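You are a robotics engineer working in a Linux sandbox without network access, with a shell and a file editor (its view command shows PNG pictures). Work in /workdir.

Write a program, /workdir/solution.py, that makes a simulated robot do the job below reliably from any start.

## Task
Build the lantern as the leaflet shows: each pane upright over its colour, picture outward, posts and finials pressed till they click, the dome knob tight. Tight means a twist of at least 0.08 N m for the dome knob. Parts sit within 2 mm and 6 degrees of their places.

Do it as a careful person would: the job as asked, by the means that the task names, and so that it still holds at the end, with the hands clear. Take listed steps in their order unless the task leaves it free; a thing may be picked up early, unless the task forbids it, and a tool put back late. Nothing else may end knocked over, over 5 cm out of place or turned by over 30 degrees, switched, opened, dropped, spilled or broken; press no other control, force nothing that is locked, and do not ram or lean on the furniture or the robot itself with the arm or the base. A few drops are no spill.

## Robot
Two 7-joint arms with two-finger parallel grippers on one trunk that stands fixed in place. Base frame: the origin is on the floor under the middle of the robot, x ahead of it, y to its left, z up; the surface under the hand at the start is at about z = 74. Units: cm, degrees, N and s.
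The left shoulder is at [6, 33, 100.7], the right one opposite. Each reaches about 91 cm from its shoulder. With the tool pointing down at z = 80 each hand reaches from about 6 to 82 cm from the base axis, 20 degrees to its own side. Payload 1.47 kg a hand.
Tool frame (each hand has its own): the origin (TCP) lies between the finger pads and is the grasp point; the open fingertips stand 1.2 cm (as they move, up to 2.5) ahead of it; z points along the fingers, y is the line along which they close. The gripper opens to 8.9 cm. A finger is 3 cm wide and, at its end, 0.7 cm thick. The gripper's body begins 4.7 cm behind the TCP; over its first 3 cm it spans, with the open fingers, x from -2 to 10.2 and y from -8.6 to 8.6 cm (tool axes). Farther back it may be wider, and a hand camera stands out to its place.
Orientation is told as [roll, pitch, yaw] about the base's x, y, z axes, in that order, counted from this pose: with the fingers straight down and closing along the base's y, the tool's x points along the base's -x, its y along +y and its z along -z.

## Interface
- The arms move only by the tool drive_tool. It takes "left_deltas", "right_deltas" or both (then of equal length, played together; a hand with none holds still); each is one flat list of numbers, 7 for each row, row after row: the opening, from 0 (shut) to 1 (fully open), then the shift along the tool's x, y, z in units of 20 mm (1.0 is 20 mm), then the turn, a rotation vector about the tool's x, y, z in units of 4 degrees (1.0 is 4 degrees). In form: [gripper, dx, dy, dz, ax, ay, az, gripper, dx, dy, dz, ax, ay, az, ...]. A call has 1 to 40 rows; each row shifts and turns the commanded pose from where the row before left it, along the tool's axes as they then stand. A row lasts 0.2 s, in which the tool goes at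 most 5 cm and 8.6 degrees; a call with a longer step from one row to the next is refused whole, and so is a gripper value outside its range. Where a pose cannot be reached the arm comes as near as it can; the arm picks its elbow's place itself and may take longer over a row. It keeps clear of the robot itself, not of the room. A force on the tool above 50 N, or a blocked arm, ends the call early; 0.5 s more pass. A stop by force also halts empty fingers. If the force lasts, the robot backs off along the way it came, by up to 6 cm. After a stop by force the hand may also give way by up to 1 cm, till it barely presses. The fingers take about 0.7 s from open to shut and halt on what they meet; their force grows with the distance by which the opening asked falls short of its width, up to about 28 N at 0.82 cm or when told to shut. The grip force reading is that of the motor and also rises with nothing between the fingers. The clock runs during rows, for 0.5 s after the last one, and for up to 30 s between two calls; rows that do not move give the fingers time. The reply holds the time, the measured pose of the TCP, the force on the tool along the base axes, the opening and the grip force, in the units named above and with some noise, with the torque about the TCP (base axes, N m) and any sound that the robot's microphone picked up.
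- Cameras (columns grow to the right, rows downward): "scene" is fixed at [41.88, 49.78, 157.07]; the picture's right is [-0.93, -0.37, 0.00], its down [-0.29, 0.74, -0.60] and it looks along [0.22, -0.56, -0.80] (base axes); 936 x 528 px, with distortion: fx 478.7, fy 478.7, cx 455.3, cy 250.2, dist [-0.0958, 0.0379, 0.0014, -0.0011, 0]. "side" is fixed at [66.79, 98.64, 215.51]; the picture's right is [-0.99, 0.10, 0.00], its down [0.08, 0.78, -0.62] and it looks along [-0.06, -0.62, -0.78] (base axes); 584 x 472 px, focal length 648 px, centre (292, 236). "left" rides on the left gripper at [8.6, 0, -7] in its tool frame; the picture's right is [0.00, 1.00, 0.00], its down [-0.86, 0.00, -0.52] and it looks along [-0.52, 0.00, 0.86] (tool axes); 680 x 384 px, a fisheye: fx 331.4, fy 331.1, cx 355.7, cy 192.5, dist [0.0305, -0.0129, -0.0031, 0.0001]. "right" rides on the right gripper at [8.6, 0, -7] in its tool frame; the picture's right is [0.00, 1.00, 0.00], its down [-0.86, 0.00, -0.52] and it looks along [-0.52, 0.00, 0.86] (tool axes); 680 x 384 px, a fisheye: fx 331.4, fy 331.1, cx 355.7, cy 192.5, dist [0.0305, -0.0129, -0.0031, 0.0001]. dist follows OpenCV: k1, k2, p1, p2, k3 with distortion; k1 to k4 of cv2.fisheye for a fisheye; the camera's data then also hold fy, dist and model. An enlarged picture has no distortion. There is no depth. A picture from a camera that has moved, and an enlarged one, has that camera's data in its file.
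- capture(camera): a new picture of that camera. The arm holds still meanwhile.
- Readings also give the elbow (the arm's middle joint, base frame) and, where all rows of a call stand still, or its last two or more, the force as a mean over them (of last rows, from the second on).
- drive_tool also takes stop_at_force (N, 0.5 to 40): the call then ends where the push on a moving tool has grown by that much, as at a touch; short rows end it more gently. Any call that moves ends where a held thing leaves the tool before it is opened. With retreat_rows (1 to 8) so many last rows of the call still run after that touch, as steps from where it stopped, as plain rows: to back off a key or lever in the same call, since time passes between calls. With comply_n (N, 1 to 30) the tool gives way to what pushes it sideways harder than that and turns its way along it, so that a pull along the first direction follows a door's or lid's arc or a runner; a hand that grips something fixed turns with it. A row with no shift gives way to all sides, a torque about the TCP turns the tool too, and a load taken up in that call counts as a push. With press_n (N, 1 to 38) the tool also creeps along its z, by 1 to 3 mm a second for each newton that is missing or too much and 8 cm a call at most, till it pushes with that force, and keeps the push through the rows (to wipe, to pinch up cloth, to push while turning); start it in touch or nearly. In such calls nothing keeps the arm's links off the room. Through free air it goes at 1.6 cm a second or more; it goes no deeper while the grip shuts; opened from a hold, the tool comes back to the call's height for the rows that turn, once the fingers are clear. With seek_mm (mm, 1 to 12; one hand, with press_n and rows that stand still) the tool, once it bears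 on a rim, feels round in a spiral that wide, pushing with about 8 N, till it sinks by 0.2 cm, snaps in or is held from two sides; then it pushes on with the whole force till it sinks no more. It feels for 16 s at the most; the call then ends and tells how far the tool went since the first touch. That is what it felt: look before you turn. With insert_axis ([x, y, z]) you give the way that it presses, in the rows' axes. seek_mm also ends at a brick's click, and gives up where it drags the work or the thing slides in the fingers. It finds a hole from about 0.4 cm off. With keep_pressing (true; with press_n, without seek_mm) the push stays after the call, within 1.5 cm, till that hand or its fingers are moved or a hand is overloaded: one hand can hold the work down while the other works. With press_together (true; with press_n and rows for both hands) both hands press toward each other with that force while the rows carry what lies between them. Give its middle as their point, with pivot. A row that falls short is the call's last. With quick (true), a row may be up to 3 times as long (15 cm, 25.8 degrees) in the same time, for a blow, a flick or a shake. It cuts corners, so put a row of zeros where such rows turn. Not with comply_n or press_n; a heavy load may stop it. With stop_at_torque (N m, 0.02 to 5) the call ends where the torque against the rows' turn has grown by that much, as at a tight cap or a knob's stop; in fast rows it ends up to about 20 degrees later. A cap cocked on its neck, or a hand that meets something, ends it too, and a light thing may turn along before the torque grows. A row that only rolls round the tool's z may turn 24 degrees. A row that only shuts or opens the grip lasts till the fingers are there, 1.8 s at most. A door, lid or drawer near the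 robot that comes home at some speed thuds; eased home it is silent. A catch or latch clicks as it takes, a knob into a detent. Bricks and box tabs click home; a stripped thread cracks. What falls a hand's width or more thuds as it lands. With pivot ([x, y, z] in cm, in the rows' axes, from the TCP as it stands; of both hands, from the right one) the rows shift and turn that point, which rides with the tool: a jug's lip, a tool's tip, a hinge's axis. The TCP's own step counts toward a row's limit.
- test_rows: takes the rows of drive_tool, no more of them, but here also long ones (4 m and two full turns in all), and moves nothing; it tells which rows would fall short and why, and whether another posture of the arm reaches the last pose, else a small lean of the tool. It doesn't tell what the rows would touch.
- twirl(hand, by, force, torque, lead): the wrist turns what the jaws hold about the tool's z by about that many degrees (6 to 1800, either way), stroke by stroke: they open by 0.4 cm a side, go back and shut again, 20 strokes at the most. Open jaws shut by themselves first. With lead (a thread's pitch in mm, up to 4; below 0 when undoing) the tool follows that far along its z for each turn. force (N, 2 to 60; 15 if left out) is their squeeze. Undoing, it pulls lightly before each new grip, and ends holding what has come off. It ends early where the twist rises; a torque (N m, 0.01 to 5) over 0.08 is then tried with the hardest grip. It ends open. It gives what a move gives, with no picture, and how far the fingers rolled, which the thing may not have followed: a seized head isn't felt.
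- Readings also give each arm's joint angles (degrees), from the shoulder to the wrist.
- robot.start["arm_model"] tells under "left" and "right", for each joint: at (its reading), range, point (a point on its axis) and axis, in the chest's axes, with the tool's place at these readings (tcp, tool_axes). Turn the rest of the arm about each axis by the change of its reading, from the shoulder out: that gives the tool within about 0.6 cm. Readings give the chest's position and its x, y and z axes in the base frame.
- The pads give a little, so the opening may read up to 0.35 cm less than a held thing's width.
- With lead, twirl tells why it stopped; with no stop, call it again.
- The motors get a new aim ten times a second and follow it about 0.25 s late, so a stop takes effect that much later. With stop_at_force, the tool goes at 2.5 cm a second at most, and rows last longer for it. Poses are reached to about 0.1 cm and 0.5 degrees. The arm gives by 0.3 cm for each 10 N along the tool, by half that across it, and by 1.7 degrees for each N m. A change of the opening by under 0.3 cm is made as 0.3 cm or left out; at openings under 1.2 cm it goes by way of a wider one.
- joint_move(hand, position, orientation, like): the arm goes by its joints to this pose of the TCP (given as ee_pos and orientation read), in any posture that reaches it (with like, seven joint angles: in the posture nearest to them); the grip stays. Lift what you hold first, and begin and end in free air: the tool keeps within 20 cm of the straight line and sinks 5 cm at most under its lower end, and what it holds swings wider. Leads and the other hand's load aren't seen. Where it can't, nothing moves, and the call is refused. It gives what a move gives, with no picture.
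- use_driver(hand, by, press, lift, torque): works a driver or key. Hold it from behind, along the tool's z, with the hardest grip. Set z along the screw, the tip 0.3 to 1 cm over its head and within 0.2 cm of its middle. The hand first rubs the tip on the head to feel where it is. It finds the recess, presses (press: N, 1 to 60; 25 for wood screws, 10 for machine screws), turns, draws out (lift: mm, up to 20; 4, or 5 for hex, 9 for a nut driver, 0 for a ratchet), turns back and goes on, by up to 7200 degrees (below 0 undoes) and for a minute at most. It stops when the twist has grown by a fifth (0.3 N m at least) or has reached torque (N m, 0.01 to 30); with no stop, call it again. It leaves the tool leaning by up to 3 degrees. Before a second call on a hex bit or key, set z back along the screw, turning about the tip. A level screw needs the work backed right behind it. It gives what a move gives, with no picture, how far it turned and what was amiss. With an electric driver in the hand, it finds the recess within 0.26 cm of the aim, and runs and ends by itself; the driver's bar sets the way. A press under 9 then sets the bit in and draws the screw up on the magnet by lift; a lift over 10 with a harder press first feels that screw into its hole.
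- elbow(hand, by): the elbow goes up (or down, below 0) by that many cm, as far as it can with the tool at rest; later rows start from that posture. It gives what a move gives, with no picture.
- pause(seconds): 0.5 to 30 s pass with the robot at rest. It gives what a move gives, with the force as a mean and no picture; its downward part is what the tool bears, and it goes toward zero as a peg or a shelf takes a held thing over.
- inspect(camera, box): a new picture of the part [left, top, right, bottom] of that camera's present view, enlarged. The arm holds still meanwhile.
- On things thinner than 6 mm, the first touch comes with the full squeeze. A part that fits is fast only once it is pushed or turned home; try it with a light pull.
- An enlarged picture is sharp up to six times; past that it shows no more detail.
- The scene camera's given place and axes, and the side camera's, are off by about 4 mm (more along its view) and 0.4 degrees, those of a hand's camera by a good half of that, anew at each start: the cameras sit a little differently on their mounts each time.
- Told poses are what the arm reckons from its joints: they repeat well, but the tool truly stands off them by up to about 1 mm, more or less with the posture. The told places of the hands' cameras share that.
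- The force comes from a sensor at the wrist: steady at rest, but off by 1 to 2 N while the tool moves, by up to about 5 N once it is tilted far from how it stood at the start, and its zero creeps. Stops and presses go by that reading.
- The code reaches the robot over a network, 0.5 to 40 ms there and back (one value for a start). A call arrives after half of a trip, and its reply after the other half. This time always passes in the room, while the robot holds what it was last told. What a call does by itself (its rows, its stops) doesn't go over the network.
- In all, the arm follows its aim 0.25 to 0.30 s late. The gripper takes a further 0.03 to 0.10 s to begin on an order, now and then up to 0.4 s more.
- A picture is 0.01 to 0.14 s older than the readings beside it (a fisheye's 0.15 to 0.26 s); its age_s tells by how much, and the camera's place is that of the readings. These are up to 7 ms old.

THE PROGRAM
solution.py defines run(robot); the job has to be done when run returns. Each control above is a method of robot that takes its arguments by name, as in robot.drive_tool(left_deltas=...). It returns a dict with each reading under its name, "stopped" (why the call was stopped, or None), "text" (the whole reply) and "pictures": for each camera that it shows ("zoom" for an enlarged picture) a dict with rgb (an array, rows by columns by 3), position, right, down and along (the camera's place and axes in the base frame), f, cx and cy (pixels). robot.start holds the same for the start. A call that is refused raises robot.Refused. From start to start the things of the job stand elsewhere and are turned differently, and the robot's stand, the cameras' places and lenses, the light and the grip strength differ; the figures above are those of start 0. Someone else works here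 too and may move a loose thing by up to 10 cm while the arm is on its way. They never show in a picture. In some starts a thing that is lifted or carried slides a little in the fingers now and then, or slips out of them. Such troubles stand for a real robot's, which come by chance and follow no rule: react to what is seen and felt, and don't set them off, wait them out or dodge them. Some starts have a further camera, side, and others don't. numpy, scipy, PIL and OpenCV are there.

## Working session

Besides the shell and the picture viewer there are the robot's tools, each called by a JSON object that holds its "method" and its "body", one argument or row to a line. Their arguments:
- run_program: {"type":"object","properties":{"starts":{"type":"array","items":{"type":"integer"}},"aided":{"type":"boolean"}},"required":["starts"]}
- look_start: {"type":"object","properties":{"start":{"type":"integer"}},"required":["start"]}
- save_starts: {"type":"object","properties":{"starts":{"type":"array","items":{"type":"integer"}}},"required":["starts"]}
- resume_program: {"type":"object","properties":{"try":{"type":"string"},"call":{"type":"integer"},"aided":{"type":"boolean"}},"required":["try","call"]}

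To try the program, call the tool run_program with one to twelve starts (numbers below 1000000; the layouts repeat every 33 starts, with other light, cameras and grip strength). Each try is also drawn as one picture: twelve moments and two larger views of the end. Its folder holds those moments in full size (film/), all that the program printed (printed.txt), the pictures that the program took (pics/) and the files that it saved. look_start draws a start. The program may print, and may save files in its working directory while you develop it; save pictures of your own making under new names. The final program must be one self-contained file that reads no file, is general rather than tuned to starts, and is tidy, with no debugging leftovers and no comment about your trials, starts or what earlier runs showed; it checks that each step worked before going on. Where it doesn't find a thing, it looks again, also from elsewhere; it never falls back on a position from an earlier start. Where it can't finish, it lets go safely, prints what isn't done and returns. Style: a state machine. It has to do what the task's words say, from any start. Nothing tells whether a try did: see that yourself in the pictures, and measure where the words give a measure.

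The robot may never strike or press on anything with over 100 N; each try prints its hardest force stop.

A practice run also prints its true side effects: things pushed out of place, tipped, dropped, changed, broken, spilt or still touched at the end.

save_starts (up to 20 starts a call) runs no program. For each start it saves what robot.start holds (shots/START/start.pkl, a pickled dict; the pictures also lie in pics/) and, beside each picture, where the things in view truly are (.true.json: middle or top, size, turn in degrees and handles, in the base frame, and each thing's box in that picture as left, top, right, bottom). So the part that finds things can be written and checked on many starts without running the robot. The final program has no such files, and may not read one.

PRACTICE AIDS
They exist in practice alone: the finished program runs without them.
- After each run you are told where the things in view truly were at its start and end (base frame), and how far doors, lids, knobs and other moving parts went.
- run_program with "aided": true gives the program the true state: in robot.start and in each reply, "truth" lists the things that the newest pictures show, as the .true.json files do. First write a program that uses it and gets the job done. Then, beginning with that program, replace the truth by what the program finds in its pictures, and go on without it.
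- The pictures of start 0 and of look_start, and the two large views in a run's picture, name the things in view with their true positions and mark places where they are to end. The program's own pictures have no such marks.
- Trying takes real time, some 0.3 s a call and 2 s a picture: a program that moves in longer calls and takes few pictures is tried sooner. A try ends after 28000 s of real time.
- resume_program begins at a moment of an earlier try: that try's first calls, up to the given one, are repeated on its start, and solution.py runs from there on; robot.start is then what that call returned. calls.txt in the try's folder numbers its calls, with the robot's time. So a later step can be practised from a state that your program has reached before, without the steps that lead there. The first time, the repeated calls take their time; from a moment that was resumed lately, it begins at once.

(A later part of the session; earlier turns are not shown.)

{"method": "run_program", "body": {
  "starts": [2],
  "aided": true
}}

```text
start 2: the program ran to its end; ended at 147 s after 83 calls; force stops 0; side effects: none; picture: runs/010_start2/film.png
truly, at the start (base frame, cm): battery tea light middle [65.9, 3.5, 76.6], turned -121.0 degrees; blue pane middle [58.8, 12.3, 80.3], turned -90.0 degrees; green pane middle [42.8, 12.3, 80.3], turned -90.0 degrees; yellow pane middle [58.8, 22.7, 80.3], turned -90.0 degrees; red pane middle [42.8, 22.7, 80.3], turned -90.0 degrees; lantern roof middle [52.0, -30.2, 77.6], turned -90.0 degrees; grooved post middle [64.0, -17.7, 80.8], turned -90.0 degrees; grooved post middle [64.0, -22.9, 80.8], turned -90.0 degrees; grooved post middle [64.0, -28.1, 80.8], turned -90.0 degrees; grooved post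 middle [64.0, -33.3, 80.8], turned -90.0 degrees; corner finial middle [63.7, -1.2, 75.7], turned 61.0 degrees; corner finial middle [37.6, -3.1, 75.7], turned 49.0 degrees; corner finial middle [37.0, -37.0, 75.7], turned -28.0 degrees; corner finial middle [39.2, -19.2, 75.7], turned 85.0 degrees; dome knob middle [43.4, -18.4, 76.2], turned -74.0 degrees; front pane rack middle [43.0, 17.5, 75.9], turned -90.0 degrees
truly, at the end (base frame, cm): battery tea light middle [54.0, -4.0, 77.6], turned -122.0 degrees; blue pane middle [58.8, 12.3, 80.3], turned -90.0 degrees; green pane middle [42.8, 12.3, 80.3], turned -90.0 degrees; yellow pane middle [58.8, 22.7, 80.3], turned -90.0 degrees; red pane middle [42.8, 22.7, 80.3], turned -90.0 degrees; lantern roof middle [52.0, -30.2, 77.6], turned -90.0 degrees; grooved post middle [58.7, 0.7, 81.3], turned -91.0 degrees; grooved post middle [58.6, -8.7, 81.4], turned -91.0 degrees; grooved post middle [49.3, 0.8, 81.4], turned -91.0 degrees; grooved post middle [49.2, -8.6, 81.3], turned -90.0 degrees; corner finial middle [63.7, -1.2, 75.7], turned 61.0 degrees; corner finial middle [37.6, -3.1, 75.7], turned 49.0 degrees; corner finial middle [37.0, -37.0, 75.7], turned -28.0 degrees; corner finial middle [39.2, -19.2, 75.7], turned 85.0 degrees; dome knob middle [43.4, -18.4, 76.2], turned -74.0 degrees; front pane rack middle [43.0, 17.5, 75.9], turned -90.0 degrees
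 [0.04, -0.08, 0.0] gap 1.61 28.0 {}
  d t 99.7 stop None p [49.43  0.85 87.1 ] F [-0.33 -0.04 -0.37] T [0.01, -0.06, 0.0] gap 1.61 27.8 {}
  d t 101.0 stop None p [49.46  0.87 87.08] F [-0.67 -0.95  3.22] T [-0.09, 0.01, 0.01] gap 1.61 28.3 {}
  d t 102.4 stop None p [49.47  0.9  87.08] F [-1.51 -2.14  7.3 ] T [-0.19, 0.07, 0.0] gap 1.61 28.0 {}
  d t 103.7 stop None p [49.46  0.9  87.07] F [-1.58 -2.37 10.37] T [-0.18, 0.1, 0.01] gap 1.61 27.5 {}
  d t 105.1 stop None p [49.47  0.95 87.06] F [-2.38 -2.98 13.6 ] T [-0.24, 0.11, 0.0] gap 1.61 27.5 {}
  d t 106.4 stop None p [49.47  1.   87.05] F [-2.67 -3.48 15.39] T [-0.28, 0.12, 0.0] gap 1.61 28.1 {}
  d t 107.8 stop None p [49.51  1.04 87.03] F [-2.39 -3.92 18.13] T [-0.33, 0.13, -0.01] gap 1.61 27.7 {}
  d t 109.1 stop None p [49.61  1.05 86.95] F [-1.78 -4.04 19.98] T [-0.37, 0.03, 0.0] gap 1.61 28.2 {}
['right_elbow: [25.31, -31.51, 123.32]', "right joints allow a turn about the tool's z of: [130.0, -250.0]", 'chest position: [-0.04, -0.01, 100.7]', 'chest axes: [[1.0, 0.0, 0.0004], [0.0, 1.0, 0.0001], [-0.0004, -0.0001, 1.0]]']
grip t 119.5 stop None p [ 64.1  -33.22  85.82] F [-0.29 -0.13 -0.28] T [-0.06, -0.06, 0.0] gap 1.61 27.6 {}
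  d t 127.6 stop None p [49.22 -8.56 87.49] F [-0.12  0.01 -0.54] T [-0.02, -0.01, 0.0] gap 1.61 28.1 {}
  d t 129.0 stop None p [49.2  -8.57 87.35] F [-0.22  0.01 -0.37] T [0.0, -0.03, 0.0] gap 1.61 27.4 {}
  d t 130.3 stop None p [49.21 -8.56 87.15] F [-0.08  0.15 -0.46] T [0.02, -0.04, 0.0] gap 1.61 27.9 {}
  d t 131.7 stop None p [49.27 -8.57 87.04] F [ 0.34 -0.23  2.07] T [-0.02, -0.12, 0.0] gap 1.61 27.7 {}
  d t 133.0 stop None p [49.34 -8.55 86.99] F [-0.14 -0.93  4.81] T [-0.05, -0.04, -0.01] gap 1.61 27.9 {}
  d t 134.3 stop None p [49.33 -8.54 86.98] F [-0.03 -1.42  7.71] T [-0.07, -0.02, 0.01] gap 1.61 28.6 {}
  d t 135.7 stop None p [49.34 -8.52 86.98] F [-1.4  -2.35 12.  ] T [-0.16, 0.04, -0.01] gap 1.61 27.7 {}
  d t 137.0 stop None p [49.38 -8.46 86.96] F [-2.66 -3.06 15.96] T [-0.21, 0.12, -0.01] gap 1.61 27.4 {}
  d t 138.4 stop None p [49.3  -8.62 86.12] F [ 0.71 -1.25  4.93] T [-0.01, 0.09, -0.01] gap 1.61 27.8 {'heard': 'snap'}
  d t 139.7 stop None p [49.32 -8.6  86.12] F [-1.23 -3.25  9.67] T [-0.03, 0.17, -0.01] gap 1.61 28.3 {}
['right_elbow: [20.81, -35.2, 126.4]', "right joints allow a turn about the tool's z of: [140.0, -250.0]", 'chest position: [-0.03, 0.0, 100.7]', 'chest axes: [[1.0, 0.0, 0.0002], [0.0, 1.0, 0.0], [-0.0002, 0.0, 1.0]]']
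```

```bash
cd /workdir; cut -c1-260 runs/010_start2/printed.txt | head -42
```

```text
tea grip t 11.1 stop None p [65.89  3.54 78.53] F [-0.23 -0.05 -0.13] T [0.01, -0.01, 0.0] gap 3.71 27.9 {}
tea down t 17.1 stop stopped in row 10 (left hand): the force on the tool changed by as much as was asked; the commanded pose now lies on the row's line, as far along as the tool got p [54.03 -4.01 79.52] F [ 0.  -0.1  0.7] T [0.02, 0.01, 0.01] gap 3.71 27.9 {
rel t 18.4 stop None p [54.03 -4.02 79.53] F [ 0.06 -0.05 -0.04] T [0.0, 0.01, 0.01] gap 4.79 0.1 {}
grip t 30.6 stop None p [ 64.02 -17.71  85.76] F [-0.44 -0.71  0.21] T [0.09, -0.07, 0.04] gap 1.61 27.9 {}
  d t 38.1 stop None p [58.7   0.69 87.45] F [-0.2  -0.7  -0.08] T [0.09, -0.03, 0.04] gap 1.61 28.2 {}
  d t 39.5 stop None p [58.7   0.69 87.23] F [-0.17 -0.85 -0.24] T [0.12, -0.04, 0.06] gap 1.61 27.7 {}
  d t 40.8 stop None p [58.71  0.68 87.04] F [-0.36 -0.63 -0.06] T [0.08, -0.05, 0.04] gap 1.61 28.1 {}
  d t 42.2 stop None p [58.71  0.68 86.85] F [-0.29 -0.51 -0.02] T [0.05, -0.04, 0.03] gap 1.61 28.3 {}
  d t 43.5 stop None p [58.71  0.68 86.63] F [-0.38 -0.35  0.04] T [0.04, -0.05, 0.02] gap 1.61 28.0 {}
  d t 44.9 stop None p [58.71  0.69 86.54] F [-0.2  -0.57 -0.15] T [0.09, -0.03, 0.04] gap 1.61 27.5 {}
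  d t 46.2 stop None p [58.7   0.7  86.35] F [-0.41 -0.47  0.99] T [0.08, -0.03, 0.04] gap 1.61 28.3 {}
  d t 47.5 stop None p [58.71  0.72 86.34] F [-0.63 -0.88  3.47] T [0.02, -0.02, 0.03] gap 1.61 28.2 {}
  d t 48.9 stop None p [58.74  0.74 86.33] F [-1.54 -1.96  6.56] T [-0.06, 0.07, 0.03] gap 1.61 28.6 {}
  d t 50.2 stop None p [58.74  0.68 86.23] F [-1.68 -2.18  8.84] T [0.04, 0.1, 0.06] gap 1.61 28.1 {'heard': 'snap'}
["right joints allow a turn about the tool's z of: [170.0, -250.0]", 'chest position: [-0.03, 0.0, 100.7]', 'chest axes: [[1.0, 0.0, 0.0002], [0.0, 1.0, 0.0], [-0.0002, 0.0, 1.0]]', 'heard: snap']
grip t 59.6 stop None p [ 64.03 -22.92  85.75] F [-0.28 -0.59  0.15] T [0.07, -0.04, 0.04] gap 1.61 27.6 {}
  d t 67.0 stop None p [58.79 -8.73 87.42] F [-0.4  -0.31 -0.14] T [0.06, -0.05, 0.03] gap 1.61 28.0 {}
  d t 68.3 stop None p [58.78 -8.72 87.28] F [-0.59 -0.37 -0.11] T [0.05, -0.08, 0.03] gap 1.61 28.0 {}
  d t 69.6 stop None p [58.8  -8.73 87.1 ] F [-0.37 -0.53 -0.26] T [0.07, -0.07, 0.04] gap 1.61 28.2 {}
  d t 71.0 stop None p [58.78 -8.71 86.89] F [-0.35 -0.59 -0.02] T [0.08, -0.01, 0.04] gap 1.61 28.4 {}
  d t 72.3 stop None p [58.8  -8.74 86.65] F [-0.26 -0.49  0.12] T [0.07, -0.03, 0.04] gap 1.61 27.7 {}
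  d t 73.7 stop None p [58.79 -8.73 86.46] F [-0.27 -0.19 -0.02] T [0.01, -0.02, 0.01] gap 1.61 27.7 {}
  d t 75.0 stop None p [58.81 -8.73 86.33] F [-0.36 -0.48  1.63] T [0.05, -0.01, 0.03] gap 1.61 28.4 {}
  d t 76.3 stop None p [58.81 -8.72 86.32] F [-0.68 -0.76  4.42] T [0.02, 0.02, 0.03] gap 1.61 28.2 {}
  d t 77.7 stop None p [58.86 -8.7  86.31] F [-2.58 -1.46  7.9 ] T [-0.02, 0.18, 0.04] gap 1.61 28.2 {}
  d t 79.0 stop None p [58.9  -8.66 86.28] F [-2.74 -2.81 10.89] T [-0.1, 0.18, 0.05] gap 1.61 28.6 {}
['right_elbow: [22.3, -34.21, 125.59]', "right joints allow a turn about the tool's z of: [110.0, -250.0]", 'chest position: [-0.03, 0.0, 100.7]', 'chest axes: [[1.0, 0.0, 0.0003], [0.0, 1.0, 0.0], [-0.0003, 0.0, 1.0]]']
grip t 88.6 stop None p [ 64.09 -28.09  85.82] F [-0.2  -0.02 -0.1 ] T [-0.02, -0.03, 0.0] gap 1.61 28.2 {}
  d t 97.0 stop None p [49.41  0.86 87.54] F [-0.25 -0.03 -0.58] T [0.02, -0.05, 0.0] gap 1.61 27.8 {}
  d t 98.3 stop None p [49.42  0.88 87.3 ] F [-0.41 -0.1  -0.57] T [0.04, -0.08, 0.0] gap 1.61 28.0 {}
  d t 99.7 stop None p [49.43  0.85 87.1 ] F [-0.33 -0.04 -0.37] T [0.01, -0.06, 0.0] gap 1.61 27.8 {}
  d t 101.0 stop None p [49.46  0.87 87.08] F [-0.67 -0.95  3.22] T [-0.09, 0.01, 0.01] gap 1.61 28.3 {}
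  d t 102.4 stop None p [49.47  0.9  87.08] F [-1.51 -2.14  7.3 ] T [-0.19, 0.07, 0.0] gap 1.61 28.0 {}
  d t 103.7 stop None p [49.46  0.9  87.07] F [-1.58 -2.37 10.37] T [-0.18, 0.1, 0.01] gap 1.61 27.5 {}
  d t 105.1 stop None p [49.47  0.95 87.06] F [-2.38 -2.98 13.6 ] T [-0.24, 0.11, 0.0] gap 1.61 27.5 {}
  d t 106.4 stop None p [49.47  1.   87.05] F [-2.67 -3.48 15.39] T [-0.28, 0.12, 0.0] gap 1.61 28.1 {}
  d t 107.8 stop None p [49.51  1.04 87.03] F [-2.39 -3.92 18.13] T [-0.33, 0.13, -0.01] gap 1.61 27.7 {}
  d t 109.1 stop None p [49.61  1.05 86.95] F [-1.78 -4.04 19.98] T [-0.37, 0.03, 0.0] gap 1.61 28.2 {}
['right_elbow: [25.31, -31.51, 123.32]', "right joints allow a turn about the tool's z of: [130.0, -250.0]", 'chest position: [-0.04, -0.01, 100.7]', 'chest axes: [[1.0, 0.0, 0.0004], [0.0, 1.0, 0.0001], [-0.0004, -0.0001, 1.0]]']
grip t 119.5 stop None p [ 64.1  -33.22  85.82] F [-0.29 -0.13 -0.28] T [-0.06, -0.06, 0.0] gap 1.61 27.6 {}
  d t 127.6 stop None p [49.22 -8.56 87.49] F [-0.12  0.01 -0.54] T [-0.02, -0.01, 0.0] gap 1.61 28.1 {}
  d t 129.0 stop None p [49.2  -8.57 87.35] F [-0.22  0.01 -0.37] T [0.0, -0.03, 0.0] gap 1.61 27.4 {}
```

```bash
cd /workdir; ls; ls dev dev/src dev/exp; cat dev/src/00_head.py dev/src/10_arm.py dev/src/20_view.py
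```

```text
dev
pics
runs
shots
solution.py
start0
view
dev:
build.py
calib2.pkl
core.py
exp
lib0.py
montage.py
off.py
pic.py
src
truth.py

dev/exp:
calib.py
dbg.py
geom.py
phys1.py

dev/src:
00_head.py
10_arm.py
20_view.py
"""Builds the festival lantern as its leaflet shows.

The job is a state machine (see Builder.run): survey the table, set the tea light, press in the
posts, slide in the panes, put on the roof, press on the finials, screw on the knob, check, park.
Every part is found by fitting a model of it to pictures of the hand cameras, is looked at again
just before it is gripped, is measured in the fingers before it is joined, and is checked after.
Units are cm, degrees and N. A pose is a 4 x 4 matrix in the robot's base frame.
"""
import itertools

import cv2
import numpy as np
from scipy.optimize import least_squares
from scipy.spatial.transform import Rotation

X, Y, Z = np.eye(3)


class Trouble(Exception):
    """A step did not go as planned; the state machine looks again and retries."""


# ---------------------------------------------------------------------------------------------
# Geometry
# ---------------------------------------------------------------------------------------------

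def unit(v):
    v = np.asarray(v, float)
    return v / (np.linalg.norm(v, axis=-1, keepdims=True) + 1e-12)


def norm(v):
    return float(np.linalg.norm(v))


def spin(vector):
    """Rotation matrix of a rotation vector in degrees."""
    return cv2.Rodrigues(np.radians(np.asarray(vector, float)))[0]


def spin_of(matrix):
    """Rotation vector, in degrees, of a rotation matrix."""
    return Rotation.from_matrix(matrix).as_rotvec(degrees=True)


def angle(a, b):
    return float(np.degrees(np.arctan2(norm(np.cross(a, b)), np.dot(a, b))))


def arc(a, b):
    """Rotation vector of the shortest turn from direction a to direction b."""
    return unit(np.cross(a, b)) * angle(a, b)


def heading(v):
    return float(np.degrees(np.arctan2(v[1], v[0])))


def level(degrees):
    """The horizontal unit vector with this heading."""
    return np.array([np.cos(np.radians(degrees)), np.sin(np.radians(degrees)), 0.0])


def wrap(degrees, period=360.0):
    return (degrees + period / 2) % period - period / 2


def frame(rotation=np.eye(3), position=(0, 0, 0)):
    pose = np.eye(4)
    pose[:3, :3], pose[:3, 3] = rotation, position
    return pose


def axes(y, z):
    """Rotation with this z axis and with its y axis as near y as can be."""
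    z = unit(z)
    x = unit(np.cross(y, z))
    return np.column_stack([x, np.cross(z, x), z])


def about(axis):
    """Some rotation whose z axis is this one."""
    return axes(Y if abs(unit(axis)[1]) < 0.8 else X, axis)


def inv(pose):
    return frame(pose[:3, :3].T, -pose[:3, :3].T @ pose[:3, 3])


def apply(pose, points):
    return np.asarray(points, float) @ pose[:3, :3].T + pose[:3, 3]


def moved(pose, shift):
    return frame(pose[:3, :3], pose[:3, 3] + shift)


def nudged(pose, change):
    """The pose shifted by change[:3] and turned by change[3:], both in its own axes."""
    return pose @ frame(spin(change[3:]), change[:3])


def flat(v):
    return np.array([v[0], v[1], 0.0])


def gap(a, b):
    """Horizontal distance between two poses."""
    return norm(a[:2, 3] - b[:2, 3])


# ---------------------------------------------------------------------------------------------
# The arms
# ---------------------------------------------------------------------------------------------

TOOL_DOWN = np.diag([-1.0, 1.0, -1.0])
FULL_OPENING = 8.9
LENS = frame(np.column_stack([Y, [-0.8558, 0, -0.5173], [-0.5173, 0, 0.8558]]), (8.57, 0, -7.1))


class Chain:
    """Kinematics of one arm, from the model that the robot gives."""

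    def __init__(self, model, chest):
        self.at = np.array(model["at"])
        self.range = np.array(model["range"])
        self.points = apply(chest, model["point"])
        self.axes = unit(np.array(model["axis"]) @ chest[:3, :3].T)
        tool = np.array(model["tool_axes"]).T
        self.tool = chest @ frame(axes(tool[:, 1], tool[:, 2]), model["tcp"])
        shoulder, elbow, wrist = self.points[[0, 3, 5]]
        self.shoulder = shoulder
        self.roll_sense = np.sign(self.axes[6] @ self.tool[:3, 2])
        self.length = norm(elbow - shoulder) + norm(wrist - elbow)
        local = apply(inv(self.tool), wrist)
        self.wrist_back, self.wrist_aside = -local[2], norm(local[:2])

    def forward(self, joints):
        """The tool's pose, and a point and the direction of every joint's axis."""
        pose, points, directions = np.eye(4), [], []
        for point, axis, change in zip(self.points, self.axes, joints - self.at):
            points.append(apply(pose, point))
            directions.append(pose[:3, :3] @ axis)
            rotation = spin(axis * change)
            pose = pose @ frame(rotation, point - rotation @ point)
        return pose @ self.tool, np.array(points), np.array(directions)

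    def solve(self, goal, joints):
        """The joint angles next to the given ones that reach the goal, or None."""
        for _ in range(25):
            pose, points, directions = self.forward(joints)
            error = np.r_[(goal[:3, 3] - pose[:3, 3]) / 25,
                          np.radians(spin_of(goal[:3, :3] @ pose[:3, :3].T))]
            if norm(error) < 0.004:
                return joints
            jacobian = np.vstack([np.cross(directions, pose[:3, 3] - points).T / 25, directions.T])
            step = jacobian.T @ np.linalg.solve(jacobian @ jacobian.T + 0.002 * np.eye(6), error)
            joints = joints + np.degrees(step) / max(1.0, np.abs(step).max() / 0.3)
        return None

    def slack(self, pose):
        """How many cm the arm has to spare in length with the tool at this pose."""
        back = pose[:3, 3] - self.wrist_back * pose[:3, 2] - self.shoulder
        along = back @ pose[:3, 2]
        across = norm(back - along * pose[:3, 2]) - self.wrist_aside
        return self.length - float(np.hypot(along, across))


def blend(start, goal, extra_roll=0.0, shift=4.0, turn=7.5):
    """Poses from start to goal in even steps: a straight line, the shortest tilt, and a roll."""
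    tilt = arc(start[:3, 2], goal[:3, 2])
    roll = spin_of((spin(tilt) @ start[:3, :3]).T @ goal[:3, :3])[2] + extra_roll
    way = goal[:3, 3] - start[:3, 3]
    count = max(1, int(np.ceil(max(norm(way) / shift, np.hypot(norm(tilt), roll) / turn) - 1e-6)))
    return [frame(spin(tilt * k) @ start[:3, :3] @ spin(Z * roll * k), start[:3, 3] + way * k)
            for k in np.arange(1, count + 1) / count]


class Link:
    """The calls to the robot, with the newest readings and the sounds heard."""

    def __init__(self, robot):
        self.robot = robot
        self.readings = dict(robot.start)

    def call(self, name, **arguments):
        try:
            reply = getattr(self.robot, name)(**arguments)
        except self.robot.Refused as refusal:
            raise Trouble(f"{name} was refused: {refusal}") from None
        if "t" in reply:
            self.readings = reply
        return reply


class Hand:
    """One arm with its gripper and camera."""

    def __init__(self, link, name):
        self.link, self.name = link, name
        self.side = 1 if name == "left" else -1
        start = link.readings
        chest = frame(np.array(start["chest axes"]).T, start["chest position"])
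        self.chain = Chain(link.robot.start["arm_model"][name], chest)
        self.aim = self.pose
        self.opening = self.reading("finger_gap")
        self.mount = np.eye(4)

    def reading(self, key):
        return self.link.readings[f"{self.name}_{key}"]

    @property
    def pose(self):
        turn = Rotation.from_euler("xyz", self.reading("orientation"), degrees=True).as_matrix()
        return frame(turn @ TOOL_DOWN, self.reading("ee_pos"))

    @property
    def joints(self):
        return np.array(self.reading("joint angles"))

    @property
    def force(self):
        readings = self.link.readings
        return np.array(readings.get(f"{self.name}_mean force", self.reading("force")))

    def drive(self, poses, rest=2, **options):
        """Plays the poses as rows, then rests; ends at the first stop. Gives the last reply."""
        poses = list(poses)
        poses += [poses[-1] if poses else self.aim] * rest
        grip = float(np.clip(self.opening / FULL_OPENING, 0, 1))
        for first in range(0, len(poses), 40):
            rows = []
            for pose in poses[first:first + 40]:
                step = inv(self.aim) @ pose
                rows += [grip, *(step[:3, 3] / 2), *(spin_of(step[:3, :3]) / 4)]
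                self.aim = pose
            rows = [round(float(value), 6) for value in rows]
            reply = self.link.call("drive_tool", **{f"{self.name}_deltas": rows}, **options)
            if reply["stopped"]:
                self.aim = self.pose
                break
        return reply

    def follow(self, poses, joints=None):
        """The joint angles along the poses as far as they can be foreseen, or None."""
        joints, found = self.joints if joints is None else joints, []
        for pose in poses:
            joints = self.chain.solve(pose, joints)
            if joints is None:
                return None
            found.append(joints)
        return np.array(found)

    def sweep(self, start, goal, joints=None):
        """Like blend, but rolls the way round that keeps the last joint in its range."""
        poses = blend(start, goal)
        found = self.follow(poses[2::3] + poses[-1:], joints)
        if found is not None and abs(found[-1, 6]) > 180:
            return blend(start, goal, -360.0 * np.sign(found[-1, 6]) * self.chain.roll_sense)
        return poses

    def grip(self, opening):
        self.opening = opening
        return self.drive([], rest=3)


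# ---------------------------------------------------------------------------------------------
# Pictures
# ---------------------------------------------------------------------------------------------

class View:
    """A picture with its camera. The pose of a hand's camera is corrected by the hand's mount."""

    def __init__(self, picture, hand=None):
        self.data, self.hand = picture, hand
        self.rgb = picture["rgb"]
        self.told = frame(axes(picture["down"], picture["along"]), picture["position"])
        self.tool = hand.pose if hand else None
        self.maps = {}

    @property
    def pose(self):
        return self.tool @ LENS @ self.hand.mount if self.hand else self.told

    @property
    def eye(self):
        return self.pose[:3, 3]

    def pixels(self, points, pose=None):
        return lens_pixels(self.data, apply(inv(self.pose if pose is None else pose), points))

    def inside(self, pixels, margin=0.0):
        height, width = self.rgb.shape[:2]
        return ((pixels[..., 0] >= margin) & (pixels[..., 0] <= width - 1 - margin)
                & (pixels[..., 1] >= margin) & (pixels[..., 1] <= height - 1 - margin))


def lens_pixels(camera, points):
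    """Pixel coordinates of points that are given in the camera's own axes."""
    x, y, z = np.moveaxis(points, -1, 0)
    if camera.get("model") == "fisheye":
        radius = np.hypot(x, y) + 1e-9
        theta = np.arctan2(radius, z)
        bent = theta * np.polyval([*camera["dist"][::-1], 1.0], theta ** 2)
        bent = np.where(theta < 1.3, bent, 9.0)
        x, y = x * bent / radius, y * bent / radius
    else:
        x, y = x / np.maximum(z, 1e-3), y / np.maximum(z, 1e-3)
        if "dist" in camera:
            k1, k2, p1, p2, k3 = camera["dist"]
            r2 = np.minimum(x * x + y * y, 2.0)
            scale = 1 + k1 * r2 + k2 * r2 ** 2 + k3 * r2 ** 3
            x, y = (x * scale + 2 * p1 * x * y + p2 * (r2 + 2 * x * x),
                    y * scale + p1 * (r2 + 2 * y * y) + 2 * p2 * x * y)
    return np.stack([camera["cx"] + camera["f"] * x,
                     camera["cy"] + camera.get("fy", camera["f"]) * y], -1)


def sample(image, pixels):
    """The image's values at these pixel coordinates."""
    grid = np.clip(pixels, -9999, 9999).astype(np.float32)
    shape = grid.shape[:-1]
    if grid.ndim != 3:
        grid = grid.reshape(1, -1, 2)
    values = cv2.remap(image, grid, None, cv2.INTER_LINEAR, borderMode=cv2.BORDER_REPLICATE)
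    return values.reshape(shape + image.shape[2:])


def snap(hand):
    return View(hand.link.call("capture", camera=hand.name)["pictures"][hand.name], hand)


def zoom(hand, points, margin=1.0):
    """An enlarged picture by the hand's camera of the points and so many cm around them."""
    camera = hand.link.robot.start["pictures"][hand.name]
    local = apply(inv(hand.pose @ LENS @ hand.mount), np.reshape(points, (-1, 3)))
    pixels = lens_pixels(camera, local)
    pad = margin * camera["f"] / np.linalg.norm(local, axis=1).min()
    height, width = camera["rgb"].shape[:2]
    low = np.clip(pixels.min(0) - pad, 0, [width - 40, height - 40])
    high = np.clip(pixels.max(0) + pad, low + 40, [width, height])
    reply = hand.link.call("inspect", camera=hand.name, box=[int(v) for v in (*low, *high)])
    return View(reply["pictures"]["zoom"], hand)
```

```bash
cd /workdir; cat dev/build.py dev/exp/dbg.py dev/exp/phys1.py dev/exp/calib.py dev/off.py dev/truth.py dev/pic.py
```

```text
"""python3 dev/build.py [experiment.py]: joins dev/src/*.py (and an experiment) into solution.py"""
import glob, sys
text=''.join(open(f).read() for f in sorted(glob.glob('/workdir/dev/src/*.py')))
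open('/workdir/dev/core.py','w').write(text)
for extra in sys.argv[1:]:
    text+='\n\n'+open(extra).read()
open('/workdir/solution.py','w').write(text.rstrip()+'\n')
compile(text,'solution.py','exec')
import pickle, os
np.set_printoptions(precision=3,suppress=True,linewidth=200)
def true(link,name):
    return [t for t in link.truth if t['name']==name]
def keep(name,views,**extra):
    os.makedirs('keep',exist_ok=True)
    pickle.dump({'views':[dict(data=v.data,tool=v.tool,hand=v.hand.name if v.hand else None,mount=v.hand.mount if v.hand else None,joints=getattr(v,'joints',None)) for v in views],**extra},open(f'keep/{name}.pkl','wb'))
def go(h,goal,rest=3):
    r=h.drive(h.sweep(h.aim,goal),rest=rest)
    e=inv(goal)@h.pose
    if r['stopped'] or norm(e[:3,3])>0.2 or norm(spin_of(e[:3,:3]))>0.8: print('  !!',h.name,r['stopped'],e[:3,3],spin_of(e[:3,:3]),h.joints)
    return r
def down(yaw,p,tilt=(0,0,0)):
    return frame(spin(tilt)@spin(Z*yaw)@TOOL_DOWN,p)
def looking(target,dist,R):
    T=frame(R); c=T@LENS
    return moved(T,np.asarray(target,float)-c[:3,2]*dist-c[:3,3])
def tip(w): return -3.0+np.sqrt(5.5**2-(w/2-0.9)**2)
def say(tag,h,r):
    extra={k:v for k,v in r.items() if not k.startswith(('left_','right_','chest','left j','right j')) and k not in('text','pictures','t','stopped','truth')}
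    print(tag,'t',r['t'],'stop',r['stopped'],'p',h.pose[:3,3],'F',h.force,'T',h.reading('ft_torque'),'gap',h.reading('finger_gap'),h.reading('gripper_force'),extra)
def line(h,shift,step=1.0,**kw):
    return h.drive(blend(h.aim,moved(h.aim,shift),shift=step),**kw)
def run(robot):
    link=Link(robot); L,R=Hand(link,'left'),Hand(link,'right')
    b=np.array([54,-4,76.8])
    go(R,down(90,(45,-35,100)))
    L.opening=5.4
    go(L,down(90,(65.9,3.5,95))); go(L,down(90,(65.9,3.5,76.05+2.4))); say('tea grip',L,L.grip(0)); line(L,Z*6,2)
    go(L,down(90,b+[0,0,5])); say('tea down',L,line(L,-Z*3,0.3,stop_at_force=3)); say('rel',L,L.grip(4.8)); line(L,Z*12,3)
    go(L,down(90,(45,35,100)))
    spots=[(4.7,4.7),(4.7,-4.7),(-4.7,4.7),(-4.7,-4.7)]
    for k,y in enumerate((-17.7,-22.9,-28.1,-33.3)):
        R.opening=3.2
        tilt=(0,-25,0) if k in(0,1) else (0,0,0)
        g=down(180,(64,y,85.8),tilt)
        go(R,moved(g,Z*10)); go(R,g); say('grip',R,R.grip(0)); line(R,Z*13,2)
        s=b+[*spots[k],0]+([0,0,0],[0.1,0,0],[0,0.15,0],[-0.2,0,0])[k]
        go(R,down(180,s+[0,0,10.4+13],tilt) if False else down(180,[s[0],s[1],98.8],tilt)); go(R,down(180,s+[0,0,10.4+0.5],tilt))
        for j in range(10):
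            r=line(R,-Z*0.2,0.1); say('  d',R,r)
            if R.force[2]>35 or 'click' in r['text']: break
        print(r['text'].split('\n')[-4:])
        R.grip(3.2); line(R,Z*8,2)
    go(R,down(90,(45,-35,100)))
def run(robot):
    link=Link(robot); L,R=Hand(link,'left'),Hand(link,'right')
    T={t['name']:t for t in robot.start['truth']}
    b=np.array(T['green pane']['centre'])+[11.2,-16.3,0]; b[2]=76.8
    print(b)
    corners=b+np.array([[-6.2,-6.2,0],[6.2,6.2,0],[-6.2,6.2,0],[6.2,-6.2,0]])
    go(R,down(0,(40,-55,104)))
    for h in (L,R):
        views=[]
        for yaw,tilt,d in ((0,(0,0,0),27),(60,(0,0,0),27),(120,(0,0,0),27),(180,(0,0,0),27),(180,(0,-30,0),26),(180,(0,-30,0),34),(240,(0,0,0),27),(300,(0,0,0),27),(0,(0,-15,0),30),(90,(20,-20,0),30),(270,(-20,-20,0),30)):
            g=looking(b,d,down(yaw,(0,0,0),tilt)[:3,:3])
            if h.chain.slack(g)<2 or g[2,3]<89.5: print('skip',yaw,tilt,h.chain.slack(g),g[2,3]); continue
            go(h,g,rest=4)
            v=zoom(h,corners,0.5); v.joints=h.joints; views.append(v)
            print(h.name,yaw,tilt,h.joints,h.chain.slack(g),(inv(v.tool)@v.told)[:3,3])
        keep(f'calib_{h.name}',views,base=b)
        go(h,down(90*h.side,(40,50*h.side,104)))
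    go(L,down(-90,(45,12,100))); L.grip(2.5)
    go(R,frame(axes(X,spin(X*-31)@Y),(45,-12,97)))
    a=snap(R); print(L.pose,R.pose)
    go(L,down(0,(45,12,100))); c=snap(R)
    L.grip(8.9); d=snap(R); L.grip(0); e=snap(R)
    keep('grip',[a,c,d,e])
"""offline helpers"""
import sys,pickle,json,glob,time; sys.path.insert(0,'/workdir/dev')
from core import *
from montage import montage
np.set_printoptions(precision=3,suppress=True,linewidth=200)
class FH:
    def __init__(s,name,pose,mount=None,opening=8.9): s.name=name; s.pose=pose; s.mount=np.eye(4) if mount is None else mount; s.opening=opening
    def reading(s,k): return s.opening
def loadkeep(path):
    d=pickle.load(open(path,'rb')); hands={}; out=[]
    for v in d['views']:
        if v['hand']:
            h=hands.setdefault(v['hand'],FH(v['hand'],v['tool'],v['mount'])); h.pose=v['tool']; h.opening=v.get('opening',8.9)
            w=View(v['data'],h)
        else: w=View(v['data'])
        w.joints=v.get('joints'); out.append(w)
    return out,d
def overlay(v,pts,col=(0,255,255),im=None,pose=None,r=1):
    im=v.rgb[:,:,::-1].copy() if im is None else im
    for u in v.pixels(pts,pose):
        if abs(u).max()<5000: cv2.circle(im,(int(round(u[0]*16)),int(round(u[1]*16))),int(16*r),col,-1,cv2.LINE_AA,4)
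    return im
import json, glob
def truth(s):
    out={}
    for f in sorted(glob.glob(f'/workdir/shots/{s}/pics/*.true.json')):
        for t in json.load(open(f))['things']:
            out[(t['name'],tuple(t['centre']))]=t
    return sorted(out.values(),key=lambda t:(t['name'],t['centre'][1]))
import json, cv2, numpy as np
def load(path):
    path=path[:-4] if path.endswith('.png') else path
    d=json.load(open(path+'.json'))
    for k in ('position','right','down','along','dist'):
        if k in d: d[k]=np.array(d[k],float)
    d['rgb']=cv2.imread(path+'.png')[:,:,::-1].copy()
    return d
def proj(p,P):
    M=np.array([p['right'],p['down'],p['along']]); q=(np.asarray(P,float)-p['position'])@M.T
    if p.get('model')=='fisheye':
        r=np.hypot(q[...,0],q[...,1])+1e-12; th=np.arctan2(r,q[...,2]); k=p['dist']
        td=th*(1+k[0]*th**2+k[1]*th**4+k[2]*th**6+k[3]*th**8)
        x,y=q[...,0]*td/r,q[...,1]*td/r
    else:
        x,y=q[...,0]/q[...,2],q[...,1]/q[...,2]
        if 'dist' in p:
            k1,k2,p1,p2,k3=p['dist']; r2=x*x+y*y; s=1+k1*r2+k2*r2*r2+k3*r2**3
            x,y=x*s+2*p1*x*y+p2*(r2+2*x*x), y*s+p1*(r2+2*y*y)+2*p2*x*y
    return np.stack([p['cx']+p['f']*x,p['cy']+p.get('fy',p['f'])*y],-1)
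def ortho(p,c,z,half,ppc,grid=1.0):
    n=int(2*half*ppc); a=(np.arange(n)+0.5)/ppc-half
    X,Y=np.meshgrid(c[0]+a,c[1]+a,indexing='ij')
    uv=proj(p,np.stack([X,Y,np.full_like(X,z)],-1)).astype(np.float32)
    im=cv2.remap(p['rgb'][:,:,::-1],uv[...,0],uv[...,1],cv2.INTER_LINEAR)
    if grid:
        for g in np.arange(-int(half/grid),int(half/grid)+1)*grid:
            k=int((g+half)*ppc)
            if 0<=k<n: im[k,::4]=(255,255,0); im[::4,k]=(255,255,0)
    return im
```

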